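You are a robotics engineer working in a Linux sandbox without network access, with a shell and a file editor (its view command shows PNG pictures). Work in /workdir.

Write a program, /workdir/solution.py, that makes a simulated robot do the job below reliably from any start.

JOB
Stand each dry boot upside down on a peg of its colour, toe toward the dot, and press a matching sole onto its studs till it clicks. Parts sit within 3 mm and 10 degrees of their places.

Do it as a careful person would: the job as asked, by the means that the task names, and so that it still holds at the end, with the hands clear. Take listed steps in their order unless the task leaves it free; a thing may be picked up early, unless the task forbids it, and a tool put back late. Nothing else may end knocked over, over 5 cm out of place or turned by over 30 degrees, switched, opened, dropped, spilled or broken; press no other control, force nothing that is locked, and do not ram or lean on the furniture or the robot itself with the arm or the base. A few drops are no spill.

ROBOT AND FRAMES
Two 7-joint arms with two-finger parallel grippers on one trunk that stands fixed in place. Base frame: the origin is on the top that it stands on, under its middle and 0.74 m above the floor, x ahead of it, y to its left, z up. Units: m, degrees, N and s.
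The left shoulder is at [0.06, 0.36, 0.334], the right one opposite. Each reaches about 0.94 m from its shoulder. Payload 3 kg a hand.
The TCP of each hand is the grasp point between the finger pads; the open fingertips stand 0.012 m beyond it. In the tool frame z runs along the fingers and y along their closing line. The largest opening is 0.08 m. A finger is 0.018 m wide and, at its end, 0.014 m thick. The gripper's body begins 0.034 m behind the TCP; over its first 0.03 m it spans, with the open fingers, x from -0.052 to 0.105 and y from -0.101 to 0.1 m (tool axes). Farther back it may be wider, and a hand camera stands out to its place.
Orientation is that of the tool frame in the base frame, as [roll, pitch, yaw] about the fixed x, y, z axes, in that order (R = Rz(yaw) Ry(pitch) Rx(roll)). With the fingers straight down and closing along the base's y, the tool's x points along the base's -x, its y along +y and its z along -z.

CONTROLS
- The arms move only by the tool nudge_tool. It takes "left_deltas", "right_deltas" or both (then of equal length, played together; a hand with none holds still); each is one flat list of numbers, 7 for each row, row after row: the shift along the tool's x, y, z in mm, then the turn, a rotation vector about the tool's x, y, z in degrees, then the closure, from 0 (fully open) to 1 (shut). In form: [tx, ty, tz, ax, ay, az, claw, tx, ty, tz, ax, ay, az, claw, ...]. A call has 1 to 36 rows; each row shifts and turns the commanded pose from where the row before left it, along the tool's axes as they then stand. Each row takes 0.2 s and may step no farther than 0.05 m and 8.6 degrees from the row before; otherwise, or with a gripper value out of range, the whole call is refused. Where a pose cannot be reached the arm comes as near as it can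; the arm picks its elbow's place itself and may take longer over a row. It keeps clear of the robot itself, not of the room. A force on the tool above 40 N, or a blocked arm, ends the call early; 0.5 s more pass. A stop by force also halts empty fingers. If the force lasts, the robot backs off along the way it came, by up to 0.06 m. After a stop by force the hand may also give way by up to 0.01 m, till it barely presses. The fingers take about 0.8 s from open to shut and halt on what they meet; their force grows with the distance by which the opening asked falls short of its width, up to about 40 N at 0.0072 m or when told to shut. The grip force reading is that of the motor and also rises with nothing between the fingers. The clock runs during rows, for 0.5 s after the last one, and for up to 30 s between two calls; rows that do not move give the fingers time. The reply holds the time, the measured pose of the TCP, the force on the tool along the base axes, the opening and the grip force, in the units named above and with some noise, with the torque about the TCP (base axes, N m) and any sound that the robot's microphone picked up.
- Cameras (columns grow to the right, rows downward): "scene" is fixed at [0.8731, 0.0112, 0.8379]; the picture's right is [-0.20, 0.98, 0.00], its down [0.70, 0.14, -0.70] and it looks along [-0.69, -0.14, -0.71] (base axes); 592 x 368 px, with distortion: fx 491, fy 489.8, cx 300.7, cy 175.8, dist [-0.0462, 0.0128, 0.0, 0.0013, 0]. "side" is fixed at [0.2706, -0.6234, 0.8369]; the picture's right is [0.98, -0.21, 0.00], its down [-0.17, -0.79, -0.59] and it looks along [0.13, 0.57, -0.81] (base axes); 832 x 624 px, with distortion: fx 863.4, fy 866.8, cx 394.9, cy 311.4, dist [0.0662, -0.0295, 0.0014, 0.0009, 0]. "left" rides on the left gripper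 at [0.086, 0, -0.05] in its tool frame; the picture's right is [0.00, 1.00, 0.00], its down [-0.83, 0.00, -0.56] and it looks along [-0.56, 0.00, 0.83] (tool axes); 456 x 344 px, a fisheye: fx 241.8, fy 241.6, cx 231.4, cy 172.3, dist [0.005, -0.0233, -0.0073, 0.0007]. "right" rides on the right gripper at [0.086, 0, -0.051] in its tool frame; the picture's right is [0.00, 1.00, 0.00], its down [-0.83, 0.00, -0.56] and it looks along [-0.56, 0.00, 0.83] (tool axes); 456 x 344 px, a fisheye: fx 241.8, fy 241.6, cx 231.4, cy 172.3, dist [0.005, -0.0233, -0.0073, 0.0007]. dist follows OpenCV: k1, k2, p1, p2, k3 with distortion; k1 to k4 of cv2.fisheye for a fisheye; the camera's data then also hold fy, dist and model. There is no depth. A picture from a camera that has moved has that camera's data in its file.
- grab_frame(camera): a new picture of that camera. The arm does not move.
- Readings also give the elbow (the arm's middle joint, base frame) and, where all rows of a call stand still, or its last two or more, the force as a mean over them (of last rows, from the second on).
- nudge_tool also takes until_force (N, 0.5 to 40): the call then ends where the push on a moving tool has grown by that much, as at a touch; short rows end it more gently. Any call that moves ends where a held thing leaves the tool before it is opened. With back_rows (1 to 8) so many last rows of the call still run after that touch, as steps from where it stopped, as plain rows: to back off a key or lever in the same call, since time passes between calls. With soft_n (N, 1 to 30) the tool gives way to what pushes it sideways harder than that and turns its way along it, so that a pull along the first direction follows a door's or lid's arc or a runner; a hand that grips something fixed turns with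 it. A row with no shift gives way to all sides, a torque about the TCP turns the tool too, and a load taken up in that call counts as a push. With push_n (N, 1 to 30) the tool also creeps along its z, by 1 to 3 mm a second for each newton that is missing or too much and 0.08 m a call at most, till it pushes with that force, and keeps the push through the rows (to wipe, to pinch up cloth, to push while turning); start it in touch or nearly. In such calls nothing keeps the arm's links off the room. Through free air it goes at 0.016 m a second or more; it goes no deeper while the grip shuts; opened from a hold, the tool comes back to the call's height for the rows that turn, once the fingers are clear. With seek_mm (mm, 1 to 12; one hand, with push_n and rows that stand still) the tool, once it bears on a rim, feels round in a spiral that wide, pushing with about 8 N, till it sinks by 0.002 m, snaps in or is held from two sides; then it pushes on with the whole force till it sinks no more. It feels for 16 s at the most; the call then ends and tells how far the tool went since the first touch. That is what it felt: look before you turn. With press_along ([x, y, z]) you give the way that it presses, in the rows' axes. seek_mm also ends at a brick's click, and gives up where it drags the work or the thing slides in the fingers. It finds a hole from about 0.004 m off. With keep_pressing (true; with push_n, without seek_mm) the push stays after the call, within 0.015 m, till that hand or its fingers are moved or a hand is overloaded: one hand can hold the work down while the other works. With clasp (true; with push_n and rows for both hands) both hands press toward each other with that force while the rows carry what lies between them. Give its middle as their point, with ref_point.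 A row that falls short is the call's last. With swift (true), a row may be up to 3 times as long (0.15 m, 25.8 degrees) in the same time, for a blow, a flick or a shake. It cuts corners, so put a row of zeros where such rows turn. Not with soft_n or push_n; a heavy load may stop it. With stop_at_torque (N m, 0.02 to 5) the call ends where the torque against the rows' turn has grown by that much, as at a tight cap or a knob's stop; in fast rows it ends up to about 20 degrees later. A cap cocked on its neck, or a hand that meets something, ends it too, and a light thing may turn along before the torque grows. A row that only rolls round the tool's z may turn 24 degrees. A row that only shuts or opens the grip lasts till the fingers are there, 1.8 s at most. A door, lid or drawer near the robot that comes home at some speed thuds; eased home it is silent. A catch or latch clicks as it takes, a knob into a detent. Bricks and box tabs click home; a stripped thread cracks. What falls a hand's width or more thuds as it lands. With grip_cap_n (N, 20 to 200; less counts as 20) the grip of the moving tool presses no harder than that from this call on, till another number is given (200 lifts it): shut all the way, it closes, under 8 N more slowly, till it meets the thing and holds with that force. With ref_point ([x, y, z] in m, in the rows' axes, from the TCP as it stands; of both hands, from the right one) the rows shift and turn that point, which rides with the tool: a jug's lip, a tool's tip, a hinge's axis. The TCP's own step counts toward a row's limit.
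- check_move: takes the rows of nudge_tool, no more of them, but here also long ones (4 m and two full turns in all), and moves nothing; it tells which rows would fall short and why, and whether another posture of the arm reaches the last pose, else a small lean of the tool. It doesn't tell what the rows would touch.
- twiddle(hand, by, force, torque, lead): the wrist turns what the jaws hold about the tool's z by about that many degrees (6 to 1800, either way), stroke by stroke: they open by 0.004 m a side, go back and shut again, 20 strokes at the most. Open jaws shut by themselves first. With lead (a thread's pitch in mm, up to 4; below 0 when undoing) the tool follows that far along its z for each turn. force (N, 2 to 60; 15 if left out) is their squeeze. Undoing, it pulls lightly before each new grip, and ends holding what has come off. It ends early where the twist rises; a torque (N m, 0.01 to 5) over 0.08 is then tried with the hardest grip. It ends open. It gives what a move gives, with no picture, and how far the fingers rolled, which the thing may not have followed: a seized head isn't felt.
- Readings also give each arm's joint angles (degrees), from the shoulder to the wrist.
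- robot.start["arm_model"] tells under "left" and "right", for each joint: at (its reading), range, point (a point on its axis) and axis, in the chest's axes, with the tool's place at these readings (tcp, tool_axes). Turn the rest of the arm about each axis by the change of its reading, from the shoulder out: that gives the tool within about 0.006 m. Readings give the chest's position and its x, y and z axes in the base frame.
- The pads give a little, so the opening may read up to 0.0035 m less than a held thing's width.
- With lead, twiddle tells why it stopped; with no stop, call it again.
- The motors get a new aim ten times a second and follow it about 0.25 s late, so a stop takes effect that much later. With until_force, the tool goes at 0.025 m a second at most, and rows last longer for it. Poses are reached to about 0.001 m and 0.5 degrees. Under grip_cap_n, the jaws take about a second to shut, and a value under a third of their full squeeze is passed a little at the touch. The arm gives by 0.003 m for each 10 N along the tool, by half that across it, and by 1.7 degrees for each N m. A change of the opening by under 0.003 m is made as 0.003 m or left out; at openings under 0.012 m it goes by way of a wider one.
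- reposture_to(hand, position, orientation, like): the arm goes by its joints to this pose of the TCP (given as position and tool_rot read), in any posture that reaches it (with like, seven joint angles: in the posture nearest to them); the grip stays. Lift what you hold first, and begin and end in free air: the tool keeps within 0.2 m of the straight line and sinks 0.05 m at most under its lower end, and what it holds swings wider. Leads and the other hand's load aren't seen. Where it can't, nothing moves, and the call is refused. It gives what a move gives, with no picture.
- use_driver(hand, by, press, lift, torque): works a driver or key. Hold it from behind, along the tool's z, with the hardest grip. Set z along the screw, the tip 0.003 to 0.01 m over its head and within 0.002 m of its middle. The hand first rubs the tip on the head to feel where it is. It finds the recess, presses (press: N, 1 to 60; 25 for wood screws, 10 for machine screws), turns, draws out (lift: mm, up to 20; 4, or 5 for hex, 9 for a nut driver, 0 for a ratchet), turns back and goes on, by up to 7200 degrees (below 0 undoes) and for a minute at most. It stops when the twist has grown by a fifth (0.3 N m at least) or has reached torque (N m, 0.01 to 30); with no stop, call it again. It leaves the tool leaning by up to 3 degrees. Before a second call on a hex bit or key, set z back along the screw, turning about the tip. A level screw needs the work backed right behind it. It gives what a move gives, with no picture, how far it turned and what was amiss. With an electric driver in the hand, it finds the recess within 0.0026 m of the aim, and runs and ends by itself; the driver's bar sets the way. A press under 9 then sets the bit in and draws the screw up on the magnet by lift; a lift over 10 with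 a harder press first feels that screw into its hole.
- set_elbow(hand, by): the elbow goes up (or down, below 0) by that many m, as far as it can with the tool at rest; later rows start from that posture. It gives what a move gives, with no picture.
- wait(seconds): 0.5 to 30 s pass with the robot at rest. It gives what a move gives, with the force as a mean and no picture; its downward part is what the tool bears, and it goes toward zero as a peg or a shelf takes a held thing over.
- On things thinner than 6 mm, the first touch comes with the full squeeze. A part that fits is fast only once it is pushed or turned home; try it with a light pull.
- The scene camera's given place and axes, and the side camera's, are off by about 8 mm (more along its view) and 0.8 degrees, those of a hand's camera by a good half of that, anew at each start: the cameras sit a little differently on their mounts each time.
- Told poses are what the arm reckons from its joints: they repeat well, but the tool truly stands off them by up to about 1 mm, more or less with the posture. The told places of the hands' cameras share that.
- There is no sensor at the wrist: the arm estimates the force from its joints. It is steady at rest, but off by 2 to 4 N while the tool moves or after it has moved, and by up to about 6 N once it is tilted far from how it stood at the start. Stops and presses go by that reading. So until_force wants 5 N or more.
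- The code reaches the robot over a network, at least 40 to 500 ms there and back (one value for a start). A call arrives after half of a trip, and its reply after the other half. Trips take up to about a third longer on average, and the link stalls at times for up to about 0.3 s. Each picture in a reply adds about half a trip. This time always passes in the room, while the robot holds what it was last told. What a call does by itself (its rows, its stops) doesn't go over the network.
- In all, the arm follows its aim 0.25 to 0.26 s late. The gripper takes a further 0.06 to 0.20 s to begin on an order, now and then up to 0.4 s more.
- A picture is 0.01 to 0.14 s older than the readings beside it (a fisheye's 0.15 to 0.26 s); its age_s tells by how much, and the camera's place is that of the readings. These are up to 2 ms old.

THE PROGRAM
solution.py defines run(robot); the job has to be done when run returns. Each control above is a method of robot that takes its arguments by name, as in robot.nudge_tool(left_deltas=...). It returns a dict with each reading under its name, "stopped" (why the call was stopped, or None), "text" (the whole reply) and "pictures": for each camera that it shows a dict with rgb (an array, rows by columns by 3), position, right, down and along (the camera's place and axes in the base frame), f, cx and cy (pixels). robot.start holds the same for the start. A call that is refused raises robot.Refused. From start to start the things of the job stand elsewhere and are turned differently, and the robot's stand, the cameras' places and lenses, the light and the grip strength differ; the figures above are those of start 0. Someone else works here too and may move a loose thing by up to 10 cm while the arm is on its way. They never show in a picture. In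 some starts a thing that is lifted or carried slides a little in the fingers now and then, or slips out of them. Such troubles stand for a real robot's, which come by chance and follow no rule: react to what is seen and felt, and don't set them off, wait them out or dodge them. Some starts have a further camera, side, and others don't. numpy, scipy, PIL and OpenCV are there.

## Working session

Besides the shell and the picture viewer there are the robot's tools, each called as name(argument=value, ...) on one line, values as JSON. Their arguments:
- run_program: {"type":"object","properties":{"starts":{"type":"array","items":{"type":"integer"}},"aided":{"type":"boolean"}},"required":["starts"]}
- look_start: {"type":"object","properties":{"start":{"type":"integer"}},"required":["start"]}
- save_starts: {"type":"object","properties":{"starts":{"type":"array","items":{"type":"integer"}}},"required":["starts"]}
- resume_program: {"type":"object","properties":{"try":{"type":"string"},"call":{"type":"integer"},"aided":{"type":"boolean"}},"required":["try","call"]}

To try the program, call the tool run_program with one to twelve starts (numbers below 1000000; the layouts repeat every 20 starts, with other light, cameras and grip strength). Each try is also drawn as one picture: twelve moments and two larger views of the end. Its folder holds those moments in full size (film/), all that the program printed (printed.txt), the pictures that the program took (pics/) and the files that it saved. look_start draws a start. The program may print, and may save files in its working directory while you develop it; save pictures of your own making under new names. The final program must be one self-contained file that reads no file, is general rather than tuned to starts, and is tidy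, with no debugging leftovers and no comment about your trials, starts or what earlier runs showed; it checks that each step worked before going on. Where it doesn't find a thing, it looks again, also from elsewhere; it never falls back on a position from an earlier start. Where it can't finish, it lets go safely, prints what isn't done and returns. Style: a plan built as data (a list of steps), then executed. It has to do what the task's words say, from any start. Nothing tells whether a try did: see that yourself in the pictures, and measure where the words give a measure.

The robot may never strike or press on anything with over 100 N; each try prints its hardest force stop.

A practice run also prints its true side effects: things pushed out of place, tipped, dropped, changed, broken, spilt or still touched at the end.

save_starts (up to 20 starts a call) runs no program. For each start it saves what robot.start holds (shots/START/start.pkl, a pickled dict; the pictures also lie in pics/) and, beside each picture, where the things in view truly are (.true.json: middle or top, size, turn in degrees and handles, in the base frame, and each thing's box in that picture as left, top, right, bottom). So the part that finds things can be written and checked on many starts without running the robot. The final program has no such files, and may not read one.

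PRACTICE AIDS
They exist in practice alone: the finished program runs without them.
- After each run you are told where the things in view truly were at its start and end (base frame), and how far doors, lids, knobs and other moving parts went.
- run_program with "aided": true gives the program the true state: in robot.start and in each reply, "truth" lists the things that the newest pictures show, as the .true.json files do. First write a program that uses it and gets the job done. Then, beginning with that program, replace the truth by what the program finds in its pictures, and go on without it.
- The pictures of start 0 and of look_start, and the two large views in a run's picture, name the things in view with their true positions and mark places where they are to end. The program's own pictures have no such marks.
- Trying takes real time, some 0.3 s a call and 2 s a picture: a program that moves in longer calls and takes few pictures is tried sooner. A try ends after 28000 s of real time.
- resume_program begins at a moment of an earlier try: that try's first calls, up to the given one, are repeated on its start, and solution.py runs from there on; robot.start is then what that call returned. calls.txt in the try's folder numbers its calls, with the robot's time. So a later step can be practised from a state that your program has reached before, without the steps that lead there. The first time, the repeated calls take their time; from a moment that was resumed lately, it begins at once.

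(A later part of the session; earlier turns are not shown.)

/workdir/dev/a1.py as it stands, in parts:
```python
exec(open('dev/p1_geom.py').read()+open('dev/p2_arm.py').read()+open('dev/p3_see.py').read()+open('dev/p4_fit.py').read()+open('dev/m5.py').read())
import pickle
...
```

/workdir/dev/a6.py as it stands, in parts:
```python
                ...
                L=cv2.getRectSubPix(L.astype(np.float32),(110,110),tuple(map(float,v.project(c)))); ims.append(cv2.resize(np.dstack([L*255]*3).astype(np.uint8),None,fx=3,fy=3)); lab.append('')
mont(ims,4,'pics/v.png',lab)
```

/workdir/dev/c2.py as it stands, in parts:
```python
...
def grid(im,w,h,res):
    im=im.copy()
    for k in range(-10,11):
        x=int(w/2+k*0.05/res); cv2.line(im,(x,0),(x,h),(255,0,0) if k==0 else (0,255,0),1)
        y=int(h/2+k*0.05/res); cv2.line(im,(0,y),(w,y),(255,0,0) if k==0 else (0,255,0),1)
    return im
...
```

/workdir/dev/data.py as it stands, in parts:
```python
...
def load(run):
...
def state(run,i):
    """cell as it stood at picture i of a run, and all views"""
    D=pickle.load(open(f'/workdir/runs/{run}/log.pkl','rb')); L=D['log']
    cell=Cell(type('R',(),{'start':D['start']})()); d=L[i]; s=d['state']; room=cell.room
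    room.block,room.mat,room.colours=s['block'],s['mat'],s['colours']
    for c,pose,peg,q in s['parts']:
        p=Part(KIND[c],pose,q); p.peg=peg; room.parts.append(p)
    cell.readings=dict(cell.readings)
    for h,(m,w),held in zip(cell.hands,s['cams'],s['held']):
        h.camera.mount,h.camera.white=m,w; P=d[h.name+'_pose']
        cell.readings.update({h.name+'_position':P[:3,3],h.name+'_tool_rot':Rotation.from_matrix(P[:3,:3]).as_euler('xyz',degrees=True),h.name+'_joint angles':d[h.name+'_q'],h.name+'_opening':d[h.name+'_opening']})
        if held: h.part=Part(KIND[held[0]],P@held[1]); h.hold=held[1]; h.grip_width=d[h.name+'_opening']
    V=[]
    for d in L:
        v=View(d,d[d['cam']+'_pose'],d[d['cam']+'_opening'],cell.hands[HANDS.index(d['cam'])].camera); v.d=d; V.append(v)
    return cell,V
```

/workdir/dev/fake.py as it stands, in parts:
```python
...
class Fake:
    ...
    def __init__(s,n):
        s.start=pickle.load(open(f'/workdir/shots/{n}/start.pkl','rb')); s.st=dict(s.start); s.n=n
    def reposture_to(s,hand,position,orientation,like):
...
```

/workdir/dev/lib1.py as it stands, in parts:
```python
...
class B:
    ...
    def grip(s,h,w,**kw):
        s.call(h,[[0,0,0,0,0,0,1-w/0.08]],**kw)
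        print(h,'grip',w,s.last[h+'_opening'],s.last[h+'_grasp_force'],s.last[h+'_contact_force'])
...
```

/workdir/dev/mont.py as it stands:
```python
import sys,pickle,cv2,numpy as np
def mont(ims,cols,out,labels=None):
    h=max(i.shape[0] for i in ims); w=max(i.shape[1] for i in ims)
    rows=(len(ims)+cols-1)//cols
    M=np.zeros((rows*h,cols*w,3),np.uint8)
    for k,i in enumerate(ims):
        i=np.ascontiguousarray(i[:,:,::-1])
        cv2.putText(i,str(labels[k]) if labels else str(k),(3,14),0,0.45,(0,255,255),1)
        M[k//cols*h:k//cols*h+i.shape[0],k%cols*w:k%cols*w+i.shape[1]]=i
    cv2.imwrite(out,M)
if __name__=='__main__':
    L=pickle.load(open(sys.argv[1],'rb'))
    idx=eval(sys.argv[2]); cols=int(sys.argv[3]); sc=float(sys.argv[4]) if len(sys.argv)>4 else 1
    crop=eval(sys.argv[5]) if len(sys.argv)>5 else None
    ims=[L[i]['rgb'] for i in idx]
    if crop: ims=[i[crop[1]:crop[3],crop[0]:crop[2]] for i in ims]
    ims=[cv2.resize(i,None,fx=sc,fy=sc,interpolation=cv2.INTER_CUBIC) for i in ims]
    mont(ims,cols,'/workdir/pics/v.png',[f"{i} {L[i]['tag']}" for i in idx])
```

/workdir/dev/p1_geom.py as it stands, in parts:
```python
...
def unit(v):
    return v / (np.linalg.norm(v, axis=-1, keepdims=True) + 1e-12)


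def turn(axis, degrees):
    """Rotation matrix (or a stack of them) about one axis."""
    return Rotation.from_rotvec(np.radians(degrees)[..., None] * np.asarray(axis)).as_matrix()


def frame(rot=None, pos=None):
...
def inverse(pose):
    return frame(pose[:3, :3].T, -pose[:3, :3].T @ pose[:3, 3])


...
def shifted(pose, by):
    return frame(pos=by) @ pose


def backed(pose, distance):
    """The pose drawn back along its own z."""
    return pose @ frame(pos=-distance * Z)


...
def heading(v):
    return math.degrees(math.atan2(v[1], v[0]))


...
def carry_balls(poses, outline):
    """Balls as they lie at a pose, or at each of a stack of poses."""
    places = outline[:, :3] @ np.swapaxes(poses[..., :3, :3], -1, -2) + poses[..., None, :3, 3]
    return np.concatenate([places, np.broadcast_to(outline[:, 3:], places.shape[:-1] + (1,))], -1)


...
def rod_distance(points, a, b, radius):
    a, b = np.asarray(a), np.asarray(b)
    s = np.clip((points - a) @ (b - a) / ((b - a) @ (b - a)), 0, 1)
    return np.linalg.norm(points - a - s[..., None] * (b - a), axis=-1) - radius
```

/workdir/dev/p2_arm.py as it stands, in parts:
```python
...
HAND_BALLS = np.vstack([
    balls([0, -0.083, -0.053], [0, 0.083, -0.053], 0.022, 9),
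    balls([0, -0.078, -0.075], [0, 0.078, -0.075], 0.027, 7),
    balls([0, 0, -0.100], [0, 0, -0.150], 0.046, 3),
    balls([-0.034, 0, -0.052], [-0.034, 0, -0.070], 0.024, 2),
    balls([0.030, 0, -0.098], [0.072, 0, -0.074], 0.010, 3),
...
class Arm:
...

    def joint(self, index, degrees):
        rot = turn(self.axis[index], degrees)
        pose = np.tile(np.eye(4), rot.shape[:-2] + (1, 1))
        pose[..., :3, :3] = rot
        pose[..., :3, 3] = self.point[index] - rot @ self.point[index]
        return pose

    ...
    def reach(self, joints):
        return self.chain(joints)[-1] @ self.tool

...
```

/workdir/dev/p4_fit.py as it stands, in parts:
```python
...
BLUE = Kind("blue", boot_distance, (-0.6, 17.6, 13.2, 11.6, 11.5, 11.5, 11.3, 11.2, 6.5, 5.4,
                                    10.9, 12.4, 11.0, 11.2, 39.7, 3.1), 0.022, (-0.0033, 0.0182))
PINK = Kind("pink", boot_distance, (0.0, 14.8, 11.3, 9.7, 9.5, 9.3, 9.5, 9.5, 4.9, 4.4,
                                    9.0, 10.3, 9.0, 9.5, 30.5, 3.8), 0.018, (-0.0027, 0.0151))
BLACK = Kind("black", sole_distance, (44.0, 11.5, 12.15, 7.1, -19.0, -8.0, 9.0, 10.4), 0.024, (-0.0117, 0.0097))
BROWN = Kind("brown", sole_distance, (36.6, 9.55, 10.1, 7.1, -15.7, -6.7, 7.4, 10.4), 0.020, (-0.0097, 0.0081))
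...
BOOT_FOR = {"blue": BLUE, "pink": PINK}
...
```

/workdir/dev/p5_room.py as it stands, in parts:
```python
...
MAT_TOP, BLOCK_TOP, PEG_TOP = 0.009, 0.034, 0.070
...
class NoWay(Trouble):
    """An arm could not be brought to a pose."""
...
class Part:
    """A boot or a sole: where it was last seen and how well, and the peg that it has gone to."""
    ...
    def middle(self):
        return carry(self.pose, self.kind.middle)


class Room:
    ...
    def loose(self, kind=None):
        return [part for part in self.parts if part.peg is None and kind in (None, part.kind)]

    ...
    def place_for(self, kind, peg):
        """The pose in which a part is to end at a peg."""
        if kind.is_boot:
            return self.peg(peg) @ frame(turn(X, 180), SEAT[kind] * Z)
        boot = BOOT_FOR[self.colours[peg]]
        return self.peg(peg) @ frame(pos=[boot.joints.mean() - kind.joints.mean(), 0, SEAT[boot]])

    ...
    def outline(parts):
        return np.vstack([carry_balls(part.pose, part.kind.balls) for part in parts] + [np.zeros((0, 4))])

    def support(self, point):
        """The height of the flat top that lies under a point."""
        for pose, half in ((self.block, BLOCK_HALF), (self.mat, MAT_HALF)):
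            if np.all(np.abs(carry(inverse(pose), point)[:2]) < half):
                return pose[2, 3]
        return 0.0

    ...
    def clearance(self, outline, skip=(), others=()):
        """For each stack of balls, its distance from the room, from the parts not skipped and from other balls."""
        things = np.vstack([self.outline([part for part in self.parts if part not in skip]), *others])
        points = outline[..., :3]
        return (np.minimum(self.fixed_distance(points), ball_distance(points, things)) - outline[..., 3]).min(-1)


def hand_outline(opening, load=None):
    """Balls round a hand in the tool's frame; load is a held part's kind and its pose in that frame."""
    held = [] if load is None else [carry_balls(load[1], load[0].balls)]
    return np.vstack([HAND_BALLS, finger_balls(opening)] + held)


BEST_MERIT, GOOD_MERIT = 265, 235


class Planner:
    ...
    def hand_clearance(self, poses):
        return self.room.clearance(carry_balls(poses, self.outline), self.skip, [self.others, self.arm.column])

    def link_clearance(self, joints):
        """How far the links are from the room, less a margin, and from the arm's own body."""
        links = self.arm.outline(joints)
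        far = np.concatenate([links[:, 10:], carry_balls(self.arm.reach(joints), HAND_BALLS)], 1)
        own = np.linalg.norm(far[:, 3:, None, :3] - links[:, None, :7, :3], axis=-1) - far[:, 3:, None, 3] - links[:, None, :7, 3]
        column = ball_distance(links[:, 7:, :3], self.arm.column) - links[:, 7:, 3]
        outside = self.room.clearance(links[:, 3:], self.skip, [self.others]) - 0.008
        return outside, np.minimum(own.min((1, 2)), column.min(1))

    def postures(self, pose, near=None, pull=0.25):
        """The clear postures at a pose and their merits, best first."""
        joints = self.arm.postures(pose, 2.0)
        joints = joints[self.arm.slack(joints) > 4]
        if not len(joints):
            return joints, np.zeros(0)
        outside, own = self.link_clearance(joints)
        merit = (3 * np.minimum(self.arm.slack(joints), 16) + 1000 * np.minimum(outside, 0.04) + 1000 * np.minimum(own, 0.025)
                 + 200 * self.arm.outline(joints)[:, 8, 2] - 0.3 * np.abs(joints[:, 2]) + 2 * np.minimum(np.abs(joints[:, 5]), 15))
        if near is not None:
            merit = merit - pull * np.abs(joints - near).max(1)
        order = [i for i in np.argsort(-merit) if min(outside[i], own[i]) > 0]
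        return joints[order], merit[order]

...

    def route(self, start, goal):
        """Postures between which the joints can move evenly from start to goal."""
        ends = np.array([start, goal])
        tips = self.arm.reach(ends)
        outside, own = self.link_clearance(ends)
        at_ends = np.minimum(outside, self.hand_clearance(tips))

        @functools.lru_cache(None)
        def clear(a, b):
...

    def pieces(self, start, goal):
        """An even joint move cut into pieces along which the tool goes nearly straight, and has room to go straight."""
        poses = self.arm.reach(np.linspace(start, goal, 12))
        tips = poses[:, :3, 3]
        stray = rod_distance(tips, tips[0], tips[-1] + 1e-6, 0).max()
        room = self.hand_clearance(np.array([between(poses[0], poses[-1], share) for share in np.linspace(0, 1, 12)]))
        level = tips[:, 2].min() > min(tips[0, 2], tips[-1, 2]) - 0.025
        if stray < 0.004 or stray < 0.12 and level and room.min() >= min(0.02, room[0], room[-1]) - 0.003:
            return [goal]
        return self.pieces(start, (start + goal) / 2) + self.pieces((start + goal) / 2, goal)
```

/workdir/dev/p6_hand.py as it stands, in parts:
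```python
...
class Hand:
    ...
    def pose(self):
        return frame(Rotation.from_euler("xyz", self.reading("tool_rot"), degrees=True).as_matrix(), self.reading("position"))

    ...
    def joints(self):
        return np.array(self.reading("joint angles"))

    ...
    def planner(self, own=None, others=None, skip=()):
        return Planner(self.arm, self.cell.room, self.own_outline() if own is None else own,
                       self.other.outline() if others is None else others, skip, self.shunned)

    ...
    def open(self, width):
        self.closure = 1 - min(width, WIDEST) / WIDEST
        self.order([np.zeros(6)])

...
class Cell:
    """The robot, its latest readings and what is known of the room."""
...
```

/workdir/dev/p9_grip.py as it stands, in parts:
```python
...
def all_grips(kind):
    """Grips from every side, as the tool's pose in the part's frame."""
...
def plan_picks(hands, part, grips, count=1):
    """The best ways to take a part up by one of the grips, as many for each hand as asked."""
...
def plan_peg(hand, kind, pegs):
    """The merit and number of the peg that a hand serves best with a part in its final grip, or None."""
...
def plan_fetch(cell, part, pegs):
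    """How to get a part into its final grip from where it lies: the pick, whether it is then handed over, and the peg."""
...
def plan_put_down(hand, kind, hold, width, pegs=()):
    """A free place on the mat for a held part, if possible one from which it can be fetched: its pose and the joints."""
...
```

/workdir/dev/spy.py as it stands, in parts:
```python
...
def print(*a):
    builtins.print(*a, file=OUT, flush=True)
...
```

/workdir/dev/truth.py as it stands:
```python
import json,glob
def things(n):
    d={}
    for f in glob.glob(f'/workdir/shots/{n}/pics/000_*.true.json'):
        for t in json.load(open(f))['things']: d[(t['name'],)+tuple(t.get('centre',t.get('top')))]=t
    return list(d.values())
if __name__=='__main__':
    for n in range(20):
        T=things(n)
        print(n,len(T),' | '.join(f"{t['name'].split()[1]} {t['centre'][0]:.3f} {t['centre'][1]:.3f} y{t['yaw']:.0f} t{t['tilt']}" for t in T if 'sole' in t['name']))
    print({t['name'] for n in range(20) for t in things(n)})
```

```bash
cd /workdir; cat > dev/x2a.py <<'E'
exec(open('/workdir/dev/data.py').read())
import re
D=pickle.load(open('runs/016_start0/x2.pkl','rb')); cell=Cell(type('R',(),{'start':D['start']})())
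col=cell.hands[1].arm.column
B=[]; cnt=collections.Counter()
for o in D['out']:
    t=o['text']; m=re.search(r'\(row (\d+): ([^;]*); short by ([\d.]+)',t)
    if not m: cnt['ok']+=1; continue
    k=int(m[1])
    if 'meet' not in m[2]: cnt['other']+=1; continue
    if k<3: cnt['early']+=1; continue
    P=o['poses']; step=unit(P[2][:3,3]-P[3][:3,3])
    b=shifted(P[k],float(m[3])*step)
    B.append((o['hand'],m[2][-5:],b,o['w'],float(m[3]),o['q']))
print(cnt,len(B))
pickle.dump(B,open('dev/bound.pkl','wb'))
g=collections.defaultdict(list)
for h,what,b,w,s,q in B:
    H=carry_balls(b,hand_outline(w)); dd=cdist(H[:,:3],col[:,:3])-col[:,3]-H[:,3:]
    i,j=np.unravel_index(dd.argmin(),dd.shape)
    g[(h[0],min(i,29),'col' if j<5 else 'foot' if j<8 else 'neck')].append(round(dd.min()*1000))
for k in sorted(g): print(k,sorted(g[k]))
print(collections.Counter(round(b[4]*1000) for b in B)); print(HAND_BALLS[[0,8,9,15,16,18,19,20,21,23,24,25,26,27,28]])
E
python3 dev/x2a.py
```

```text
Counter({'other': 18, 'early': 8}) 278
('l', np.int64(0), 'col') [42, 43, 45, 47, 47]
('l', np.int64(0), 'foot') [27, 27, 28, 28, 29, 29, 30, 30, 33, 33, 33, 35, 36, 36, 36, 37, 37, 40, 40, 40, 63]
('l', np.int64(0), 'neck') [36, 38, 38, 39, 40, 40, 40, 42, 44, 46]
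('l', np.int64(8), 'col') [41, 44, 46, 47]
('l', np.int64(8), 'foot') [25, 27, 30, 31, 36, 37, 39]
('l', np.int64(8), 'neck') [37, 39, 42, 42, 42, 43, 43, 46, 46]
('l', np.int64(19), 'foot') [24, 25, 26, 27, 27, 28, 28, 29, 30, 32, 33, 51]
('l', np.int64(19), 'neck') [38, 38, 38, 39, 40]
('l', np.int64(24), 'col') [18, 26, 27, 34, 35, 35, 38, 39]
('l', np.int64(25), 'col') [18, 19, 19, 20, 22, 26, 33]
('l', np.int64(28), 'col') [27, 31, 32, 33, 33, 33, 34, 34, 34, 34, 35, 35, 36, 37, 37, 37, 38, 38, 39, 39, 39, 39, 40, 40, 40]
('l', np.int64(28), 'foot') [29, 30, 32, 33]
('l', np.int64(28), 'neck') [29, 31, 31, 32, 32, 33, 33, 33, 33, 33, 34, 34, 35, 35, 35, 36, 38, 38]
('l', 29, 'foot') [5, 12, 15, 15, 18, 18, 19, 19, 20, 20, 20, 20, 21, 21, 21, 23, 24, 24, 25, 26, 26, 26, 26, 26, 26, 27, 27, 27, 28, 28, 28, 28, 28, 29, 29, 29, 29, 30, 30, 30, 30, 32, 32, 32, 33, 33, 33, 33, 35, 36, 36, 36, 36, 39, 39, 39, 40, 44]
('r', np.int64(0), 'col') [40, 45, 47]
('r', np.int64(0), 'foot') [32, 34, 35]
('r', np.int64(0), 'neck') [40, 42, 42, 42, 42]
('r', np.int64(8), 'foot') [29, 30, 30, 32, 32, 34]
('r', np.int64(8), 'neck') [38, 39, 40, 40, 40]
('r', np.int64(19), 'foot') [28, 31, 31]
('r', np.int64(24), 'col') [11, 14, 16, 17, 24, 26, 28, 32]
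('r', np.int64(28), 'col') [29, 34, 39, 39, 40]
('r', np.int64(28), 'foot') [22, 26]
('r', np.int64(28), 'neck') [27, 28, 30, 30, 31, 32, 32, 33, 33, 34, 35, 36]
('r', 29, 'foot') [7, 7, 11, 11, 14, 14, 19, 19, 20, 20, 22, 23, 23, 24, 25, 25, 25, 26, 27, 27, 28, 29, 30, 30, 30, 30, 31, 31, 32, 33, 36, 37, 37]
Counter({4: 150, 3: 70, 5: 58})
[[ 0.    -0.083 -0.053  0.022]
 [ 0.     0.083 -0.053  0.022]
 [ 0.    -0.078 -0.075  0.027]
 [ 0.     0.078 -0.075  0.027]
 [ 0.     0.    -0.1    0.046]
 [ 0.     0.    -0.15   0.046]
 [-0.034  0.    -0.052  0.024]
 [-0.034  0.    -0.07   0.024]
 [ 0.03   0.    -0.098  0.01 ]
 [ 0.072  0.    -0.074  0.01 ]
 [-0.046 -0.046 -0.124  0.026]
 [-0.046  0.046 -0.124  0.026]
 [ 0.    -0.086 -0.106  0.017]
 [ 0.     0.086 -0.106  0.017]
 [ 0.096  0.    -0.063  0.021]]
```

```bash
cd /workdir; cat > dev/x2b.py <<'E'
exec(open('/workdir/dev/data.py').read())
B=pickle.load(open('dev/bound.pkl','rb'))
c=np.array([0.06,-0.36,0])
H=np.array([carry_balls(b,hand_outline(w)) for _,_,b,w,_,_ in B]); H[...,:3]-=c
n=H.shape[1]
grp=np.zeros(n,int); grp[[0,8,9,15,26,27]]=1; grp[[19,20]]=2; grp[[24,25]]=3; grp[28]=4; grp[29:]=5; grp[[29+18,29+19,29+38,29+39]]=6
def dist(p,H=H):
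    P=H[...,:3]; rad=np.hypot(P[...,0],P[...,1]); ang=np.abs(np.arctan2(P[...,1],P[...,0]))
    colr=p[0]
    footr=p[1]+p[2]*(ang/1.57)**2
    # cone from foot to neck
    s=np.clip((P[...,2]-p[3])/(p[4]-p[3]),0,1)
    R=footr+(colr-footr)*s
    ex=np.r_[0,p[5:11]][grp]
    return rad-R-H[...,3]-ex
p0=np.r_[0.1,0.105,0.01,0.06,0.14,0,0,0,0,0,0]
r=least_squares(lambda p:np.r_[dist(p).min(1)*1000,p[5:]*50],p0,loss='cauchy',f_scale=2,x_scale=0.01)
print((r.x*1000).round(1)); d=dist(r.x); e=d.min(1)*1000; print(np.percentile(e,[0,2,10,25,50,75,90,98,100]).round(1))
for g in range(7):
    m=grp[d.argmin(1)]==g
    if m.any(): print(g,m.sum(),np.percentile(e[m],[0,10,50,90,100]).round(1))
import matplotlib; matplotlib.use('Agg'); import matplotlib.pyplot as plt
i=d.argmin(1); P=H[np.arange(len(H)),i]; rad=np.hypot(P[:,0],P[:,1])-P[:,3]; ang=np.degrees(np.arctan2(P[:,1],P[:,0]))
f,a=plt.subplots(1,2,figsize=(13,6)); s=a[0].scatter(rad,P[:,2],c=grp[i],cmap='tab10',vmin=0,vmax=10); plt.colorbar(s); a[0].grid()
m=P[:,2]<0.075; s=a[1].scatter(ang[m],rad[m],c=P[m,2]); plt.colorbar(s); a[1].grid(); plt.savefig('pics/v.png',dpi=80)
E
python3 dev/x2b.py
```

```text
[103.2  90.3  -2.1  -6.1  70.3   1.1  -1.3 -32.3  -7.1   4.5   0. ]
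[-13.1  -8.3  -3.8  -2.    0.    1.8   3.2   5.1  30.5]
1 113 [-5.7 -3.2  0.   2.5 30.5]
2 43 [-5.1 -3.5  0.   3.6 22.7]
4 73 [-9.1 -3.7  0.   3.4  6. ]
5 49 [-13.1  -6.7  -0.3   3.6   5.3]Traceback (most recent call last):
  File "/workdir/dev/x2b.py", line 22, in <module>
    import matplotlib; matplotlib.use('Agg'); import matplotlib.pyplot as plt
    ^^^^^^^^^^^^^^^^^
ModuleNotFoundError: No module named 'matplotlib'
```

```bash
cd /workdir; cat > dev/t2.py <<'E'
import sys; sys.path.insert(0,'dev')
from truth import things
for n in range(20):
    T=things(n)
    print(n,[(t['name'][:7],t['centre'][:2],t['yaw']) for t in T if 'board' in t['name'] or 'block' in t['name']],' '.join(f"{t['name'][4]}{t['centre'][:2]}" for t in sorted(T,key=lambda t:(t['name'],t['centre'][1])) if 'boot' in t['name']))
E
python3 dev/t2.py; python3 - <<'E'
exec(open('/workdir/dev/data.py').read())
for run in ('014_start3','014_start0'):
    cell,V=state(run,30); print(cell.room.colours,cell.room.block[:3,3],cell.room.mat[:3,3])
    for p in cell.room.parts: print(p.kind.name,p.middle.round(3),round(heading(p.pose[:3,0])),p.pose[:3,2].round(2),p.pose[:3,3])
print(cell.hands[0].arm.low,cell.hands[0].arm.high)
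E
```

```text
0 [] b[0.222, -0.254] b[0.316, 0.088] p[0.318, -0.186] p[0.228, 0.153]
1 [('small w', [0.375, -0.05], 90.0), ('peg blo', [0.327, -0.05], 90.0)] b[0.322, -0.254] b[0.416, 0.088] p[0.418, -0.186] p[0.328, 0.153]
2 [('small w', [0.275, 0.0], 90.0)] b[0.222, -0.204] b[0.316, 0.138] p[0.318, -0.136] p[0.228, 0.203]
3 [] b[0.222, -0.154] b[0.316, 0.188] p[0.318, -0.086] p[0.228, 0.253]
4 [('small w', [0.275, 0.05], 90.0), ('peg blo', [0.227, 0.05], 90.0)] b[0.222, -0.154] b[0.316, 0.188] p[0.318, -0.086] p[0.228, 0.253]
5 [('small w', [0.375, 0.0], 90.0), ('peg blo', [0.327, 0.0], 90.0)] b[0.322, -0.204] b[0.416, 0.138] p[0.418, -0.136] p[0.328, 0.203]
6 [('small w', [0.375, 0.05], 90.0), ('peg blo', [0.327, 0.05], 90.0)] b[0.322, -0.154] b[0.416, 0.188] p[0.418, -0.086] p[0.328, 0.253]
7 [('small w', [0.275, -0.1], 90.0), ('peg blo', [0.227, -0.1], 90.0)] b[0.222, -0.304] b[0.316, 0.038] p[0.318, -0.236] p[0.228, 0.103]
8 [('small w', [0.325, 0.0], 90.0), ('peg blo', [0.277, 0.0], 90.0)] b[0.272, -0.204] b[0.366, 0.138] p[0.368, -0.136] p[0.278, 0.203]
9 [] b[0.272, -0.204] b[0.366, 0.138] p[0.368, -0.136] p[0.278, 0.203]
10 [('small w', [0.225, 0.05], 90.0)] b[0.172, -0.154] b[0.266, 0.188] p[0.268, -0.086] p[0.178, 0.253]
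11 [('small w', [0.325, 0.05], 90.0), ('peg blo', [0.277, 0.05], 90.0)] b[0.272, -0.154] b[0.366, 0.188] p[0.368, -0.086] p[0.278, 0.253]
12 [('small w', [0.325, 0.0], 90.0), ('peg blo', [0.277, 0.0], 90.0)] b[0.272, -0.204] b[0.366, 0.138] p[0.368, -0.136] p[0.278, 0.203]
13 [] b[0.222, -0.104] b[0.316, 0.238] p[0.318, -0.036] p[0.228, 0.303]
14 [] b[0.222, -0.204] b[0.316, 0.138] p[0.318, -0.136] p[0.228, 0.203]
15 [] b[0.222, -0.254] b[0.316, 0.088] p[0.318, -0.186] p[0.228, 0.153]
16 [] b[0.222, -0.154] b[0.316, 0.188] p[0.318, -0.086] p[0.228, 0.253]
17 [('small w', [0.275, 0.0], 90.0), ('peg blo', [0.227, 0.0], 90.0)] b[0.222, -0.204] b[0.316, 0.138] p[0.318, -0.136] p[0.228, 0.203]
18 [('small w', [0.325, -0.1], 90.0), ('peg blo', [0.277, -0.1], 90.0)] b[0.272, -0.304] b[0.366, 0.038] p[0.368, -0.236] p[0.278, 0.103]
19 [] b[0.222, -0.154] b[0.316, 0.188] p[0.318, -0.086] p[0.228, 0.253]
['blue', 'blue', 'pink', 'pink'] [0.227  0.0499 0.034 ] [0.275 0.05  0.009]
blue boot [0.313 0.188 0.021] -35 [0.58 0.82 0.02] [0.3002 0.1767 0.0211]
blue boot [ 0.22  -0.16   0.019] 70 [ 0.94 -0.34  0.07] [ 0.2033 -0.1586  0.0171]
pink boot [ 0.319 -0.089  0.02 ] 120 [0.87 0.5  0.05] [ 0.3093 -0.0989  0.0189]
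black sole [ 0.111 -0.01   0.004] 23 [0. 0. 1.] [ 0.1118 -0.0101  0.    ]
black sole [0.11  0.098 0.004] -135 [0. 0. 1.] [0.1089 0.0976 0.    ]
brown sole [0.331 0.092 0.013] 118 [0. 0. 1.] [0.3305 0.0922 0.009 ]
brown sole [0.279 0.356 0.004] -5 [0. 0. 1.] [0.2794 0.3556 0.    ]
brown sole [ 0.094 -0.544  0.004] 88 [-0.18 -0.2  -0.96] [ 0.0947 -0.5424  0.008 ]
black sole [0.177 0.096 0.019] 86 [-1.    0.05 -0.09] [0.1812 0.0968 0.0192]
['blue', 'blue', 'pink', 'pink'] [ 0.2279 -0.0503  0.0336] [ 0.275 -0.05   0.009]
blue boot [ 0.221 -0.256  0.022] 69 [ 0.93 -0.36  0.06] [ 0.204  -0.2542  0.0207]
blue boot [0.312 0.09  0.021] -35 [0.58 0.82 0.01] [0.2992 0.0785 0.0209]
pink boot [0.225 0.152 0.019] 15 [-0.25  0.97  0.01] [0.225  0.1386 0.0192]
black sole [ 0.406 -0.088  0.004] 30 [0. 0. 1.] [ 0.4068 -0.0875  0.    ]
black sole [0.119 0.05  0.004] 97 [0. 0. 1.] [0.1185 0.0512 0.    ]
brown sole [ 0.123 -0.218  0.004] 4 [0. 0. 1.] [ 0.1242 -0.2175  0.    ]
brown sole [0.343 0.251 0.004] -113 [0. 0. 1.] [0.3431 0.2507 0.    ]
black sole [ 0.226 -0.152  0.024] -172 [ 0.01 -0.89 -0.46] [ 0.2254 -0.1483  0.0265]
pink boot [0.22  0.016 0.068] 1 [-0.  0. -1.] [0.216 0.016 0.081]
[-164.  -99. -164.    6. -164.  -33. -209.] [164.  99. 164. 174. 164. 179. 119.]
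```

```bash
cd /workdir; cat > dev/t3.py <<'E'
exec(open('/workdir/dev/data.py').read())
cell,V=state('014_start3',96); h=cell.hands[0]
print(h.joints,h.pose[:3,3],h.pose[:3,2],[(p.kind.name,p.peg,p.middle.round(3)) for p in cell.room.parts])
pl=h.planner(); print(pl.hand_clearance(h.pose),pl.link_clearance(h.joints[None]))
for name,f in (('up',lambda s:shifted(h.pose,s*Z)),('back',lambda s:backed(h.pose,s)),('upx',lambda s:shifted(h.pose,s*(Z+0.5*X)))):
    for s in (0.02,0.04,0.08,0.12,0.16):
        o=pl.postures(f(s),h.joints,3)[0]
        print(name,s,round(pl.hand_clearance(f(s)),3),len(o) and (o[0].round(),np.round(pl.link_clearance(o[:1]),3).ravel()))
E
python3 dev/t3.py
```

```text
[ -7.8  27.4  71.9 156.1 149.2 -12.4 -48.9] [0.1304 0.1166 0.0736] [-0.2616 -0.2203 -0.9397] [('black sole', None, array([0.11 , 0.098, 0.004])), ('brown sole', None, array([ 0.094, -0.544,  0.004])), ('black sole', None, array([0.177, 0.096, 0.019])), ('pink boot', 2, array([0.219, 0.072, 0.068])), ('pink boot', 3, array([0.219, 0.116, 0.068])), ('blue boot', 1, array([0.22 , 0.028, 0.074])), ('blue boot', 0, array([ 0.219, -0.016,  0.074])), ('brown sole', 2, array([0.222, 0.072, 0.086])), ('black sole', None, array([0.65 , 0.556, 0.017])), ('brown sole', 3, array([0.222, 0.116, 0.086])), ('blue boot', None, array([0.434, 0.017, 0.023])), ('black sole', None, array([ 0.111, -0.011,  0.004])), ('black sole', None, array([0.177, 0.03 , 0.016])), ('black sole', None, array([0.175, 0.056, 0.022])), ('brown sole', None, array([0.438, 0.117, 0.011]))]
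0.011108195478562025 (array([0.1103]), array([0.0697]))
up 0.02 0.03 (array([-16.,  28.,  81., 157., 149., -16., -47.]), array([0.13 , 0.063]))
up 0.04 0.05 (array([-23.,  29.,  89., 157., 151., -20., -49.]), array([0.149, 0.06 ]))
up 0.08 0.076 (array([-36.,  30., 102., 156., 157., -26., -53.]), array([0.17 , 0.051]))
up 0.12 0.084 0
up 0.16 0.087 0
back 0.02 0.028 (array([-18.,  29.,  82., 157., 147., -16., -47.]), array([0.128, 0.062]))
back 0.04 0.046 (array([-26.,  30.,  88., 157., 150., -20., -51.]), array([0.147, 0.059]))
back 0.08 0.057 (array([-40.,  30., 100., 156., 158., -27., -61.]), array([0.185, 0.045]))
back 0.12 0.071 0
back 0.16 0.069 0
upx 0.02 0.028 (array([-17.,  29.,  80., 156., 148., -17., -49.]), array([0.128, 0.069]))
upx 0.04 0.039 (array([-24.,  29.,  85., 154., 153., -21., -55.]), array([0.147, 0.073]))
upx 0.08 0.052 0
upx 0.12 0.087 0
upx 0.16 0.12 (array([ 21., -45.,  29., 170.,  46.,  64.,  57.]), array([0.043, 0.093]))
```

```bash
cd /workdir; python3 - <<'E'
import re
p='dev/p2_arm.py'; s=open(p).read()
s=s.replace('''    def joint(self, index, degrees):''','''    def guard_distance(self, points):
        """Distance to the zone round either arm's column that the robot keeps its hands out of."""
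        foot = np.abs(self.shoulder) * [1, 1, 0]
        return rod_distance(np.where(Y > 0, np.abs(points), points), foot + 0.04 * Z, foot + 0.3 * Z, 0.108)

    def joint(self, index, degrees):''')
open(p,'w').write(s)
p='dev/p5_room.py'; s=open(p).read()
s=s.replace('''BEST_MERIT, GOOD_MERIT = 265, 235
''','''BARE = len(hand_outline(0))
BEST_MERIT, GOOD_MERIT = 265, 235
''')
s=s.replace('''        return self.room.clearance(carry_balls(poses, self.outline), self.skip, [self.others, self.arm.column])
''','''        outline = carry_balls(poses, self.outline)
        guard = self.arm.guard_distance(outline[..., :BARE, :3]) - outline[..., :BARE, 3]
        return np.minimum(self.room.clearance(outline, self.skip, [self.others, self.arm.column]), guard.min(-1))
''')
s=s.replace('''        """How far the links are from the room, less a margin, and from the arm's own body."""''','''        """How far the links are from the room and from the arm's own body, each less a margin."""''')
s=s.replace('''        return outside, np.minimum(own.min((1, 2)), column.min(1))''','''        return outside, np.minimum(own.min((1, 2)) - 0.026, column.min(1) - 0.045)''')
s=s.replace('''                 + 200 * self.arm.outline(joints)[:, 8, 2] - 0.3 * np.abs(joints[:, 2]) + 2 * np.minimum(np.abs(joints[:, 5]), 15))
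''','''                 + 200 * self.arm.outline(joints)[:, 8, 2] - 0.3 * np.abs(joints[:, 2]) + 2 * np.minimum(np.abs(joints[:, 5]), 15)
                 - 0.6 * np.maximum(np.abs(joints[:, 4]) - 90, 0))
''')
a=s.index('    def route(self'); b=s.index('    def pieces(self')
s=s[:a]+'''    def move_test(self, ends, widest):
        """A test for even joint moves that asks for more clearance, up to the widest, the farther they are from both ends."""
        tips = self.arm.reach(ends)
        outside, own = self.link_clearance(ends)
        at_ends = np.minimum(outside, self.hand_clearance(tips))

        @functools.lru_cache(None)
        def clear(a, b):
            joints = np.linspace(a, b, 3 + int(np.abs(np.subtract(a, b)).max() / 3))
            poses = self.arm.reach(joints)
            away = cdist(poses[:, :3, 3], tips[:, :3, 3])
            wanted = np.minimum((np.minimum(0.6 * at_ends, at_ends - 0.001) + 4 * widest * away).min(1), widest)
            if np.any(self.hand_clearance(poses) < wanted):
                return False
            outside, from_self = self.link_clearance(joints)
            return np.all(outside > wanted) and from_self.min() > min(own.min(), 0) - 0.002

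        return clear

    def plain_route(self, start, goal, clear):
        """The shortest of the routes that go straight, or up, over by at most one bend, and down; or None."""
        def raised(joints):
            found, pose = [joints], self.arm.reach(np.array(joints))
            for lift in (0.08 * Z, 0.16 * Z, 0.12 * Z + 0.06 * X):
                options = self.postures(shifted(pose, lift), joints, pull=3)[0]
                found += [tuple(options[0])] if len(options) else []
            return found

        def length(path):
            joints = np.array(path)
            return (np.linalg.norm(np.diff(joints[:, :6], axis=0), axis=1).sum()
                    + 200 * np.linalg.norm(np.diff(self.arm.reach(joints)[:, :3, 3], axis=0), axis=1).sum())

        if clear(start, goal):
            return [start, goal]
        legs = [(a, b) for a in raised(start) if clear(start, a) for b in raised(goal) if clear(b, goal)]
        random = np.random.default_rng(0)
        paths = [[start, a, b, goal] for a, b in legs]
        for _ in range(150):
            a, b = legs[random.integers(len(legs))] if legs else (start, goal)
            via = np.add(a, b) / 2 + random.normal(size=7) * [25, 25, 25, 25, 30, 35, 30]
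            paths.append([start, a, tuple(np.clip(via, self.arm.low + 8, self.arm.high - 8)), b, goal])
        return next((path for path in sorted(paths, key=length) if all(map(clear, path, path[1:]))), None)

    def searched_route(self, start, goal, clear):
        """A route from growing trees of clear moves from both ends till they meet; or None."""
        random, trees = np.random.default_rng(0), [[[start]], [[goal]]]
        for attempt in range(1500):
            tree, other = trees[attempt % 2], trees[1 - attempt % 2]
            aim = random.uniform(self.arm.low + 8, self.arm.high - 8)
            branch = tree[cdist([aim], [path[-1] for path in tree]).argmin()]
            tip = tuple(branch[-1] + unit(aim - branch[-1]) * min(random.uniform(8, 60), np.linalg.norm(aim - branch[-1])))
            if clear(branch[-1], tip):
                tree.append(branch + [tip])
                facing = other[cdist([tip], [path[-1] for path in other]).argmin()]
                if clear(tip, facing[-1]):
                    path = tree[-1] + facing[::-1]
                    path, short = path[::-1] if attempt % 2 else path, [0]
                    while short[-1] < len(path) - 1:
                        short.append(next(i for i in range(len(path) - 1, short[-1], -1) if clear(path[short[-1]], path[i])))
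                    return [path[i] for i in short]
        return None

    def route(self, start, goal):
        """Postures between which the joints can move evenly from start to goal."""
        for widest, way in itertools.product((0.025, 0.01), (self.plain_route, self.searched_route)):
            path = way(tuple(start), tuple(goal), self.move_test(np.array([start, goal]), widest))
            if path:
                return [np.array(b) for a, b in zip(path, path[1:]) if a != b] or [goal]
        raise NoWay("no route was found")

'''+s[b:]
open(p,'w').write(s)
E
cat >> dev/t3.py <<'E'
t0=time.time(); r=pl.route(h.joints,h.home_joints); print(time.time()-t0)
for q in r: print(q.round(),h.arm.reach(q)[:3,3].round(2))
print(len([piece for a, b in zip([h.joints] + r, r) for piece in pl.pieces(a, b)]))
print([(p.kind.name,round(p.quality,2),p.middle.round(3),p.pose[2,2].round(2)) for p in cell.room.loose()])
E
python3 dev/t3.py | tail -8
```

```text
upx 0.12 0.06 0
upx 0.16 0.071 (array([ 21., -45.,  29., 170.,  46.,  64.,  57.]), array([0.043, 0.067]))
0.22962379455566406
[-36.  30. 102. 156. 157. -27. -53.] [0.13 0.12 0.15]
[-17. -24.  43. 160. 127.  -8. -31.] [0.43 0.33 0.25]
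[-23. -25.   0. 140.   0.  65.  -3.] [0.44 0.52 0.36]
5
[('black sole', np.float64(0.83), array([0.11 , 0.098, 0.004]), np.float64(1.0)), ('brown sole', np.float64(0.45), array([ 0.094, -0.544,  0.004]), np.float64(-0.96)), ('black sole', np.float64(0.56), array([0.177, 0.096, 0.019]), np.float64(-0.09)), ('black sole', np.float64(0.35), array([0.65 , 0.556, 0.017]), np.float64(0.02)), ('blue boot', np.float64(0.65), array([0.434, 0.017, 0.023]), np.float64(-0.11)), ('black sole', np.float64(0.9), array([ 0.111, -0.011,  0.004]), np.float64(1.0)), ('black sole', np.float64(0.51), array([0.177, 0.03 , 0.016]), np.float64(0.79)), ('black sole', np.float64(0.32), array([0.175, 0.056, 0.022]), np.float64(0.35)), ('brown sole', np.float64(0.51), array([0.438, 0.117, 0.011]), np.float64(0.01))]
```

```bash
cd /workdir; cat > dev/bench.py <<'E'
exec(open('/workdir/dev/data.py').read())
from truth import things
def layout(n,mounted):
    S=pickle.load(open(f'/workdir/shots/{n}/start.pkl','rb')); cell=Cell(type('R',(),{'start':S})()); room=cell.room; T=things(n)
    b=min((t['centre'] for t in T if 'blue' in t['name']),key=lambda c:c[1]); m=np.array([b[0]+0.053,b[1]+0.204,MAT_TOP])
    room.mat=frame(pos=m); room.block=frame(pos=[m[0]-0.048,m[1],BLOCK_TOP]); room.colours=['blue','blue','pink','pink']
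    for t in T:
        if 'sole' in t['name']:
            c=np.array(t['centre']); k=BLACK if 'black' in t['name'] else BROWN
            if all(np.linalg.norm(p.middle-c)>0.015 for p in room.parts):
                p=Part(k,frame(turn(Z,t['yaw']-90),[c[0],c[1],room.support(c)])); p.tilt=t['tilt']; room.parts.append(p)
    if mounted:
        for i,c in enumerate(room.colours):
            p=Part(BOOT_FOR[c],room.place_for(BOOT_FOR[c],i)); p.peg=i; room.parts.append(p)
    else:
        for k,pos,yaw,s in ((BLUE,(-0.071,-0.204,0.0207),69,-1),(BLUE,(0.024,0.128,0.0209),-35,1),(PINK,(0.034,-0.149,0.019),120,-1),(PINK,(-0.05,0.189,0.019),15,1)):
            room.parts.append(Part(k,frame(turn(Z,yaw)@turn(X,-90*s),[m[0]+pos[0],m[1]+pos[1],pos[2]])))
    for h in cell.hands: put(cell,h,h.home_joints)
    return cell
def put(cell,h,q):
    P=h.arm.reach(q); cell.readings=dict(cell.readings)
    cell.readings.update({h.name+'_position':P[:3,3],h.name+'_tool_rot':Rotation.from_matrix(P[:3,:3]).as_euler('xyz',degrees=True),h.name+'_joint angles':q})
def show(part,pick):
    t=part.pose@pick.grip.pose
    return f"{pick.hand.name[0]} m{pick.merit:.0f} c{pick.grip.cost:.0f} w{pick.grip.width*1000:.0f} t{math.degrees(math.acos(min(1,-t[2,2]))):.0f} {pick.joints.round().astype(int).tolist()}"
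def test(cell,p):
    room=cell.room; col=p.kind.colour if p.kind.is_boot else {'black':'blue','brown':'pink'}[p.kind.colour]
    pegs=[i for i in range(4) if room.colours[i]==col]
    plan=plan_fetch(cell,p,pegs)
    if plan: return 'direct '+show(p,plan[0])+(' handed' if plan[1] else ''),plan[0]
    picks=plan_picks(cell.hands,p,all_grips(p.kind),3)
    pick=next((k for k in picks if plan_put_down(k.hand,p.kind,inverse(k.grip.pose),k.grip.width)),None)
    return ('reloc  '+show(p,pick),pick) if pick else (f'NONE {len(picks)}',None)
E
cat > dev/b1.py <<'E'
exec(open('/workdir/dev/bench.py').read())
for n in map(int,sys.argv[1:]):
    cell=layout(n,True); c0=layout(n,False); room=cell.room
    print(n,'block',room.block[:2,3],'pegs',[[ (lambda r:r and round(r[0]))(plan_peg(h,k,[i])) for h in cell.hands] for i,k in enumerate((BLACK,BLACK,BROWN,BROWN))],[[ (lambda r:r and round(r[0]))(plan_peg(h,k,[i])) for h in c0.hands] for i,k in enumerate((BLUE,BLUE,PINK,PINK))])
    for p,p0 in zip(room.loose(),c0.room.parts):
        if p.middle[0]>0.3: continue
        s,pick=test(cell,p)
        print('   ',p.kind.colour,p.middle[:2].round(3),round(heading(p.pose[:3,0])),s, '' if pick and pick.merit>200 else '|| early: '+test(c0,p0)[0],flush=True)
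E
(python3 dev/b1.py 0 1 2 3 4 5 6 7 8 9 > /tmp/b1a.txt 2>&1 &  python3 dev/b1.py 10 11 12 13 14 15 16 17 18 19 > /tmp/b1b.txt 2>&1; wait); cat /tmp/b1a.txt /tmp/b1b.txt
```

```text
0 block [ 0.227 -0.05 ] pegs [[270, None], [270, 244], [271, 263], [269, 273]] [[269, 163], [270, 243], [263, 262], [268, 272]]
    black [0.119 0.051] 97 reloc  r m226 c31 w44 t15 [82, 17, -3, 146, 36, 26, -141] 
    brown [ 0.122 -0.217] 4 reloc  l m167 c39 w37 t30 [35, 42, 39, 123, -119, 14, 91] || early: reloc  l m167 c39 w37 t30 [35, 42, 39, 123, -119, 14, 91]
1 block [ 0.327 -0.05 ] pegs [[267, 259], [269, 274], [269, 269], [270, 271]] [[267, 258], [269, 273], [269, 246], [271, 271]]
    black [ 0.265 -0.183] -43 NONE 0 || early: NONE 0
    brown [ 0.215 -0.063] -21 direct l m264 c0 w20 t0 [70, 18, 0, 146, 0, 16, 49] 
    brown [ 0.2   -0.316] -173 NONE 0 || early: NONE 0
2 block [0.227 0.   ] pegs [[271, 247], [274, 267], [266, 273], [246, 271]] [[272, 246], [274, 266], [265, 272], [245, 271]]
    brown [0.116 0.124] 174 direct r m242 c0 w20 t0 [32, 33, 45, 135, -51, 30, -55] 
3 block [0.227 0.05 ] pegs [[273, 270], [253, 273], [243, 270], [None, 269]] [[273, 269], [263, 272], [243, 270], [None, 269]]
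    black [ 0.111 -0.011] 23 NONE 0 || early: NONE 0
    black [0.11  0.098] -135 direct r m243 c0 w24 t0 [28, 32, 48, 140, -54, 29, -103] 
    brown [0.277 0.356] -10 reloc  l m228 c19 w20 t45 [3, 17, 1, 151, -5, 57, -1] 
4 block [0.227 0.05 ] pegs [[274, 270], [252, 273], [243, 270], [None, 269]] [[273, 269], [263, 272], [243, 270], [None, 269]]
    brown [ 0.275 -0.243] 42 direct r m224 c0 w20 t0 [7, 16, 33, 155, 141, -14, -145] 
5 block [0.327 0.   ] pegs [[269, 273], [269, 270], [268, 270], [273, 269]] [[269, 273], [270, 263], [261, 270], [273, 268]]
6 block [0.327 0.05 ] pegs [[272, 271], [271, 268], [273, 269], [258, 267]] [[272, 252], [268, 269], [272, 269], [257, 266]]
    black [ 0.205 -0.063] 148 direct l m265 c0 w24 t0 [71, 18, 0, 146, 0, 16, -141] 
7 block [ 0.227 -0.1  ] pegs [[267, None], [269, None], [269, 240], [268, 260]] [[266, None], [269, None], [269, 231], [257, 259]]
    black [ 0.124 -0.153] 144 direct l m244 c0 w24 t0 [43, 32, 36, 131, -40, 29, -105] 
    brown [ 0.204 -0.421] 160 reloc  r m220 c19 w20 t45 [-18, 12, -3, 161, -1, 51, -1] 
8 block [0.277 0.   ] pegs [[270, 260], [273, 273], [272, 266], [259, 270]] [[270, 259], [271, 272], [271, 272], [259, 269]]
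    black [0.171 0.156] 118 direct r m259 c0 w24 t0 [79, 26, -1, 131, 1, 23, -41] 
9 block [0.277 0.   ] pegs [[270, 260], [273, 273], [272, 265], [259, 270]] [[270, 259], [271, 272], [271, 272], [259, 269]]
    black [ 0.164 -0.072] -140 reloc  l m247 c11 w24 t15 [80, 18, -2, 146, 57, 16, 63] 
    brown [0.174 0.155] 131 direct r m259 c0 w20 t0 [77, 26, 1, 131, -1, 23, -53] 
10 block [0.177 0.05 ] pegs [[274, 260], [255, 273], [218, 267], [None, 270]] [[274, 259], [254, 272], [217, 270], [None, 270]]
    black [ 0.282 -0.019] -10 reloc  l m259 c7 w24 t0 [60, 16, -1, 148, 1, 16, -131] 
    black [ 0.192 -0.276] 101 reloc  r m199 c39 w44 t45 [26, 12, -2, 162, 12, 51, 1] || early: reloc  r m199 c39 w44 t45 [26, 12, -2, 162, 12, 51, 1]
    brown [0.091 0.152] -81 reloc  r m221 c7 w20 t0 [29, 42, 53, 129, -59, 38, 27] 
    brown [0.27  0.091] -52 reloc  r m236 c27 w37 t0 [65, 22, 0, 137, 0, 21, -153] 
11 block [0.277 0.05 ] pegs [[271, 273], [274, 267], [257, 269], [239, 267]] [[257, 272], [274, 270], [256, 269], [236, 267]]
    brown [0.236 0.176] -74 direct r m246 c0 w20 t0 [41, 33, 30, 122, -31, 32, -193] 
12 block [0.277 0.   ] pegs [[270, 261], [273, 273], [272, 260], [259, 270]] [[270, 260], [271, 272], [271, 272], [259, 269]]
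    brown [ 0.147 -0.213] -64 reloc  l m214 c31 w37 t15 [66, 32, 13, 122, 19, 24, -95] 
13 block [0.227 0.1  ] pegs [[262, 271], [241, 269], [None, 269], [None, 266]] [[261, 267], [240, 270], [None, 268], [None, 265]]
    black [0.22  0.227] 19 reloc  l m224 c19 w24 t45 [27, 11, -9, 160, 34, 53, 5] 
    black [ 0.107 -0.196] 77 reloc  l m223 c11 w24 t15 [37, 38, 39, 129, -66, 15, 27] 
14 block [0.227 0.   ] pegs [[272, 247], [274, 267], [266, 273], [246, 271]] [[272, 246], [273, 266], [265, 272], [245, 271]]
    brown [ 0.111 -0.163] 16 direct l m237 c0 w20 t0 [92, 26, -7, 131, 8, 23, 95] 
15 block [ 0.227 -0.05 ] pegs [[270, None], [270, 244], [272, 263], [269, 273]] [[269, 163], [271, 243], [263, 262], [268, 272]]
    black [ 0.288 -0.355] 54 direct r m220 c0 w24 t0 [20, 14, -30, 158, -144, -12, 81] 
    brown [ 0.143 -0.156] -80 reloc  l m227 c27 w37 t0 [92, 26, -10, 131, 11, 23, 83] 
    brown [0.123 0.013] 72 NONE 0 || early: NONE 0
16 block [0.227 0.05 ] pegs [[273, 270], [252, 273], [243, 270], [None, 269]] [[273, 269], [263, 272], [243, 270], [None, 269]]
    black [0.099 0.234] 34 NONE 0 || early: NONE 0
    brown [0.147 0.038] 12 NONE 0 || early: reloc  r m250 c7 w20 t0 [43, 17, 27, 152, -32, 15, -91]
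17 block [0.227 0.   ] pegs [[271, 247], [274, 267], [266, 273], [246, 271]] [[271, 246], [274, 266], [265, 272], [245, 271]]
    brown [ 0.12  -0.175] 52 reloc  l m229 c7 w20 t0 [84, 27, -1, 129, 1, 24, -45] 
18 block [ 0.277 -0.1  ] pegs [[265, None], [268, 233], [269, 247], [266, 274]] [[264, 152], [267, 230], [269, 255], [269, 273]]
    black [ 0.184 -0.133] -46 reloc  l m235 c11 w24 t15 [52, 25, 18, 137, -70, 14, -91] 
19 block [0.227 0.05 ] pegs [[273, 270], [251, 273], [243, 270], [None, 269]] [[273, 269], [263, 272], [243, 270], [None, 269]]
    black [0.131 0.104] -95 reloc  r m218 c39 w44 t15 [80, 21, -1, 139, 36, 27, 51] 
    brown [0.128 0.009] 174 NONE 0 || early: NONE 0
```

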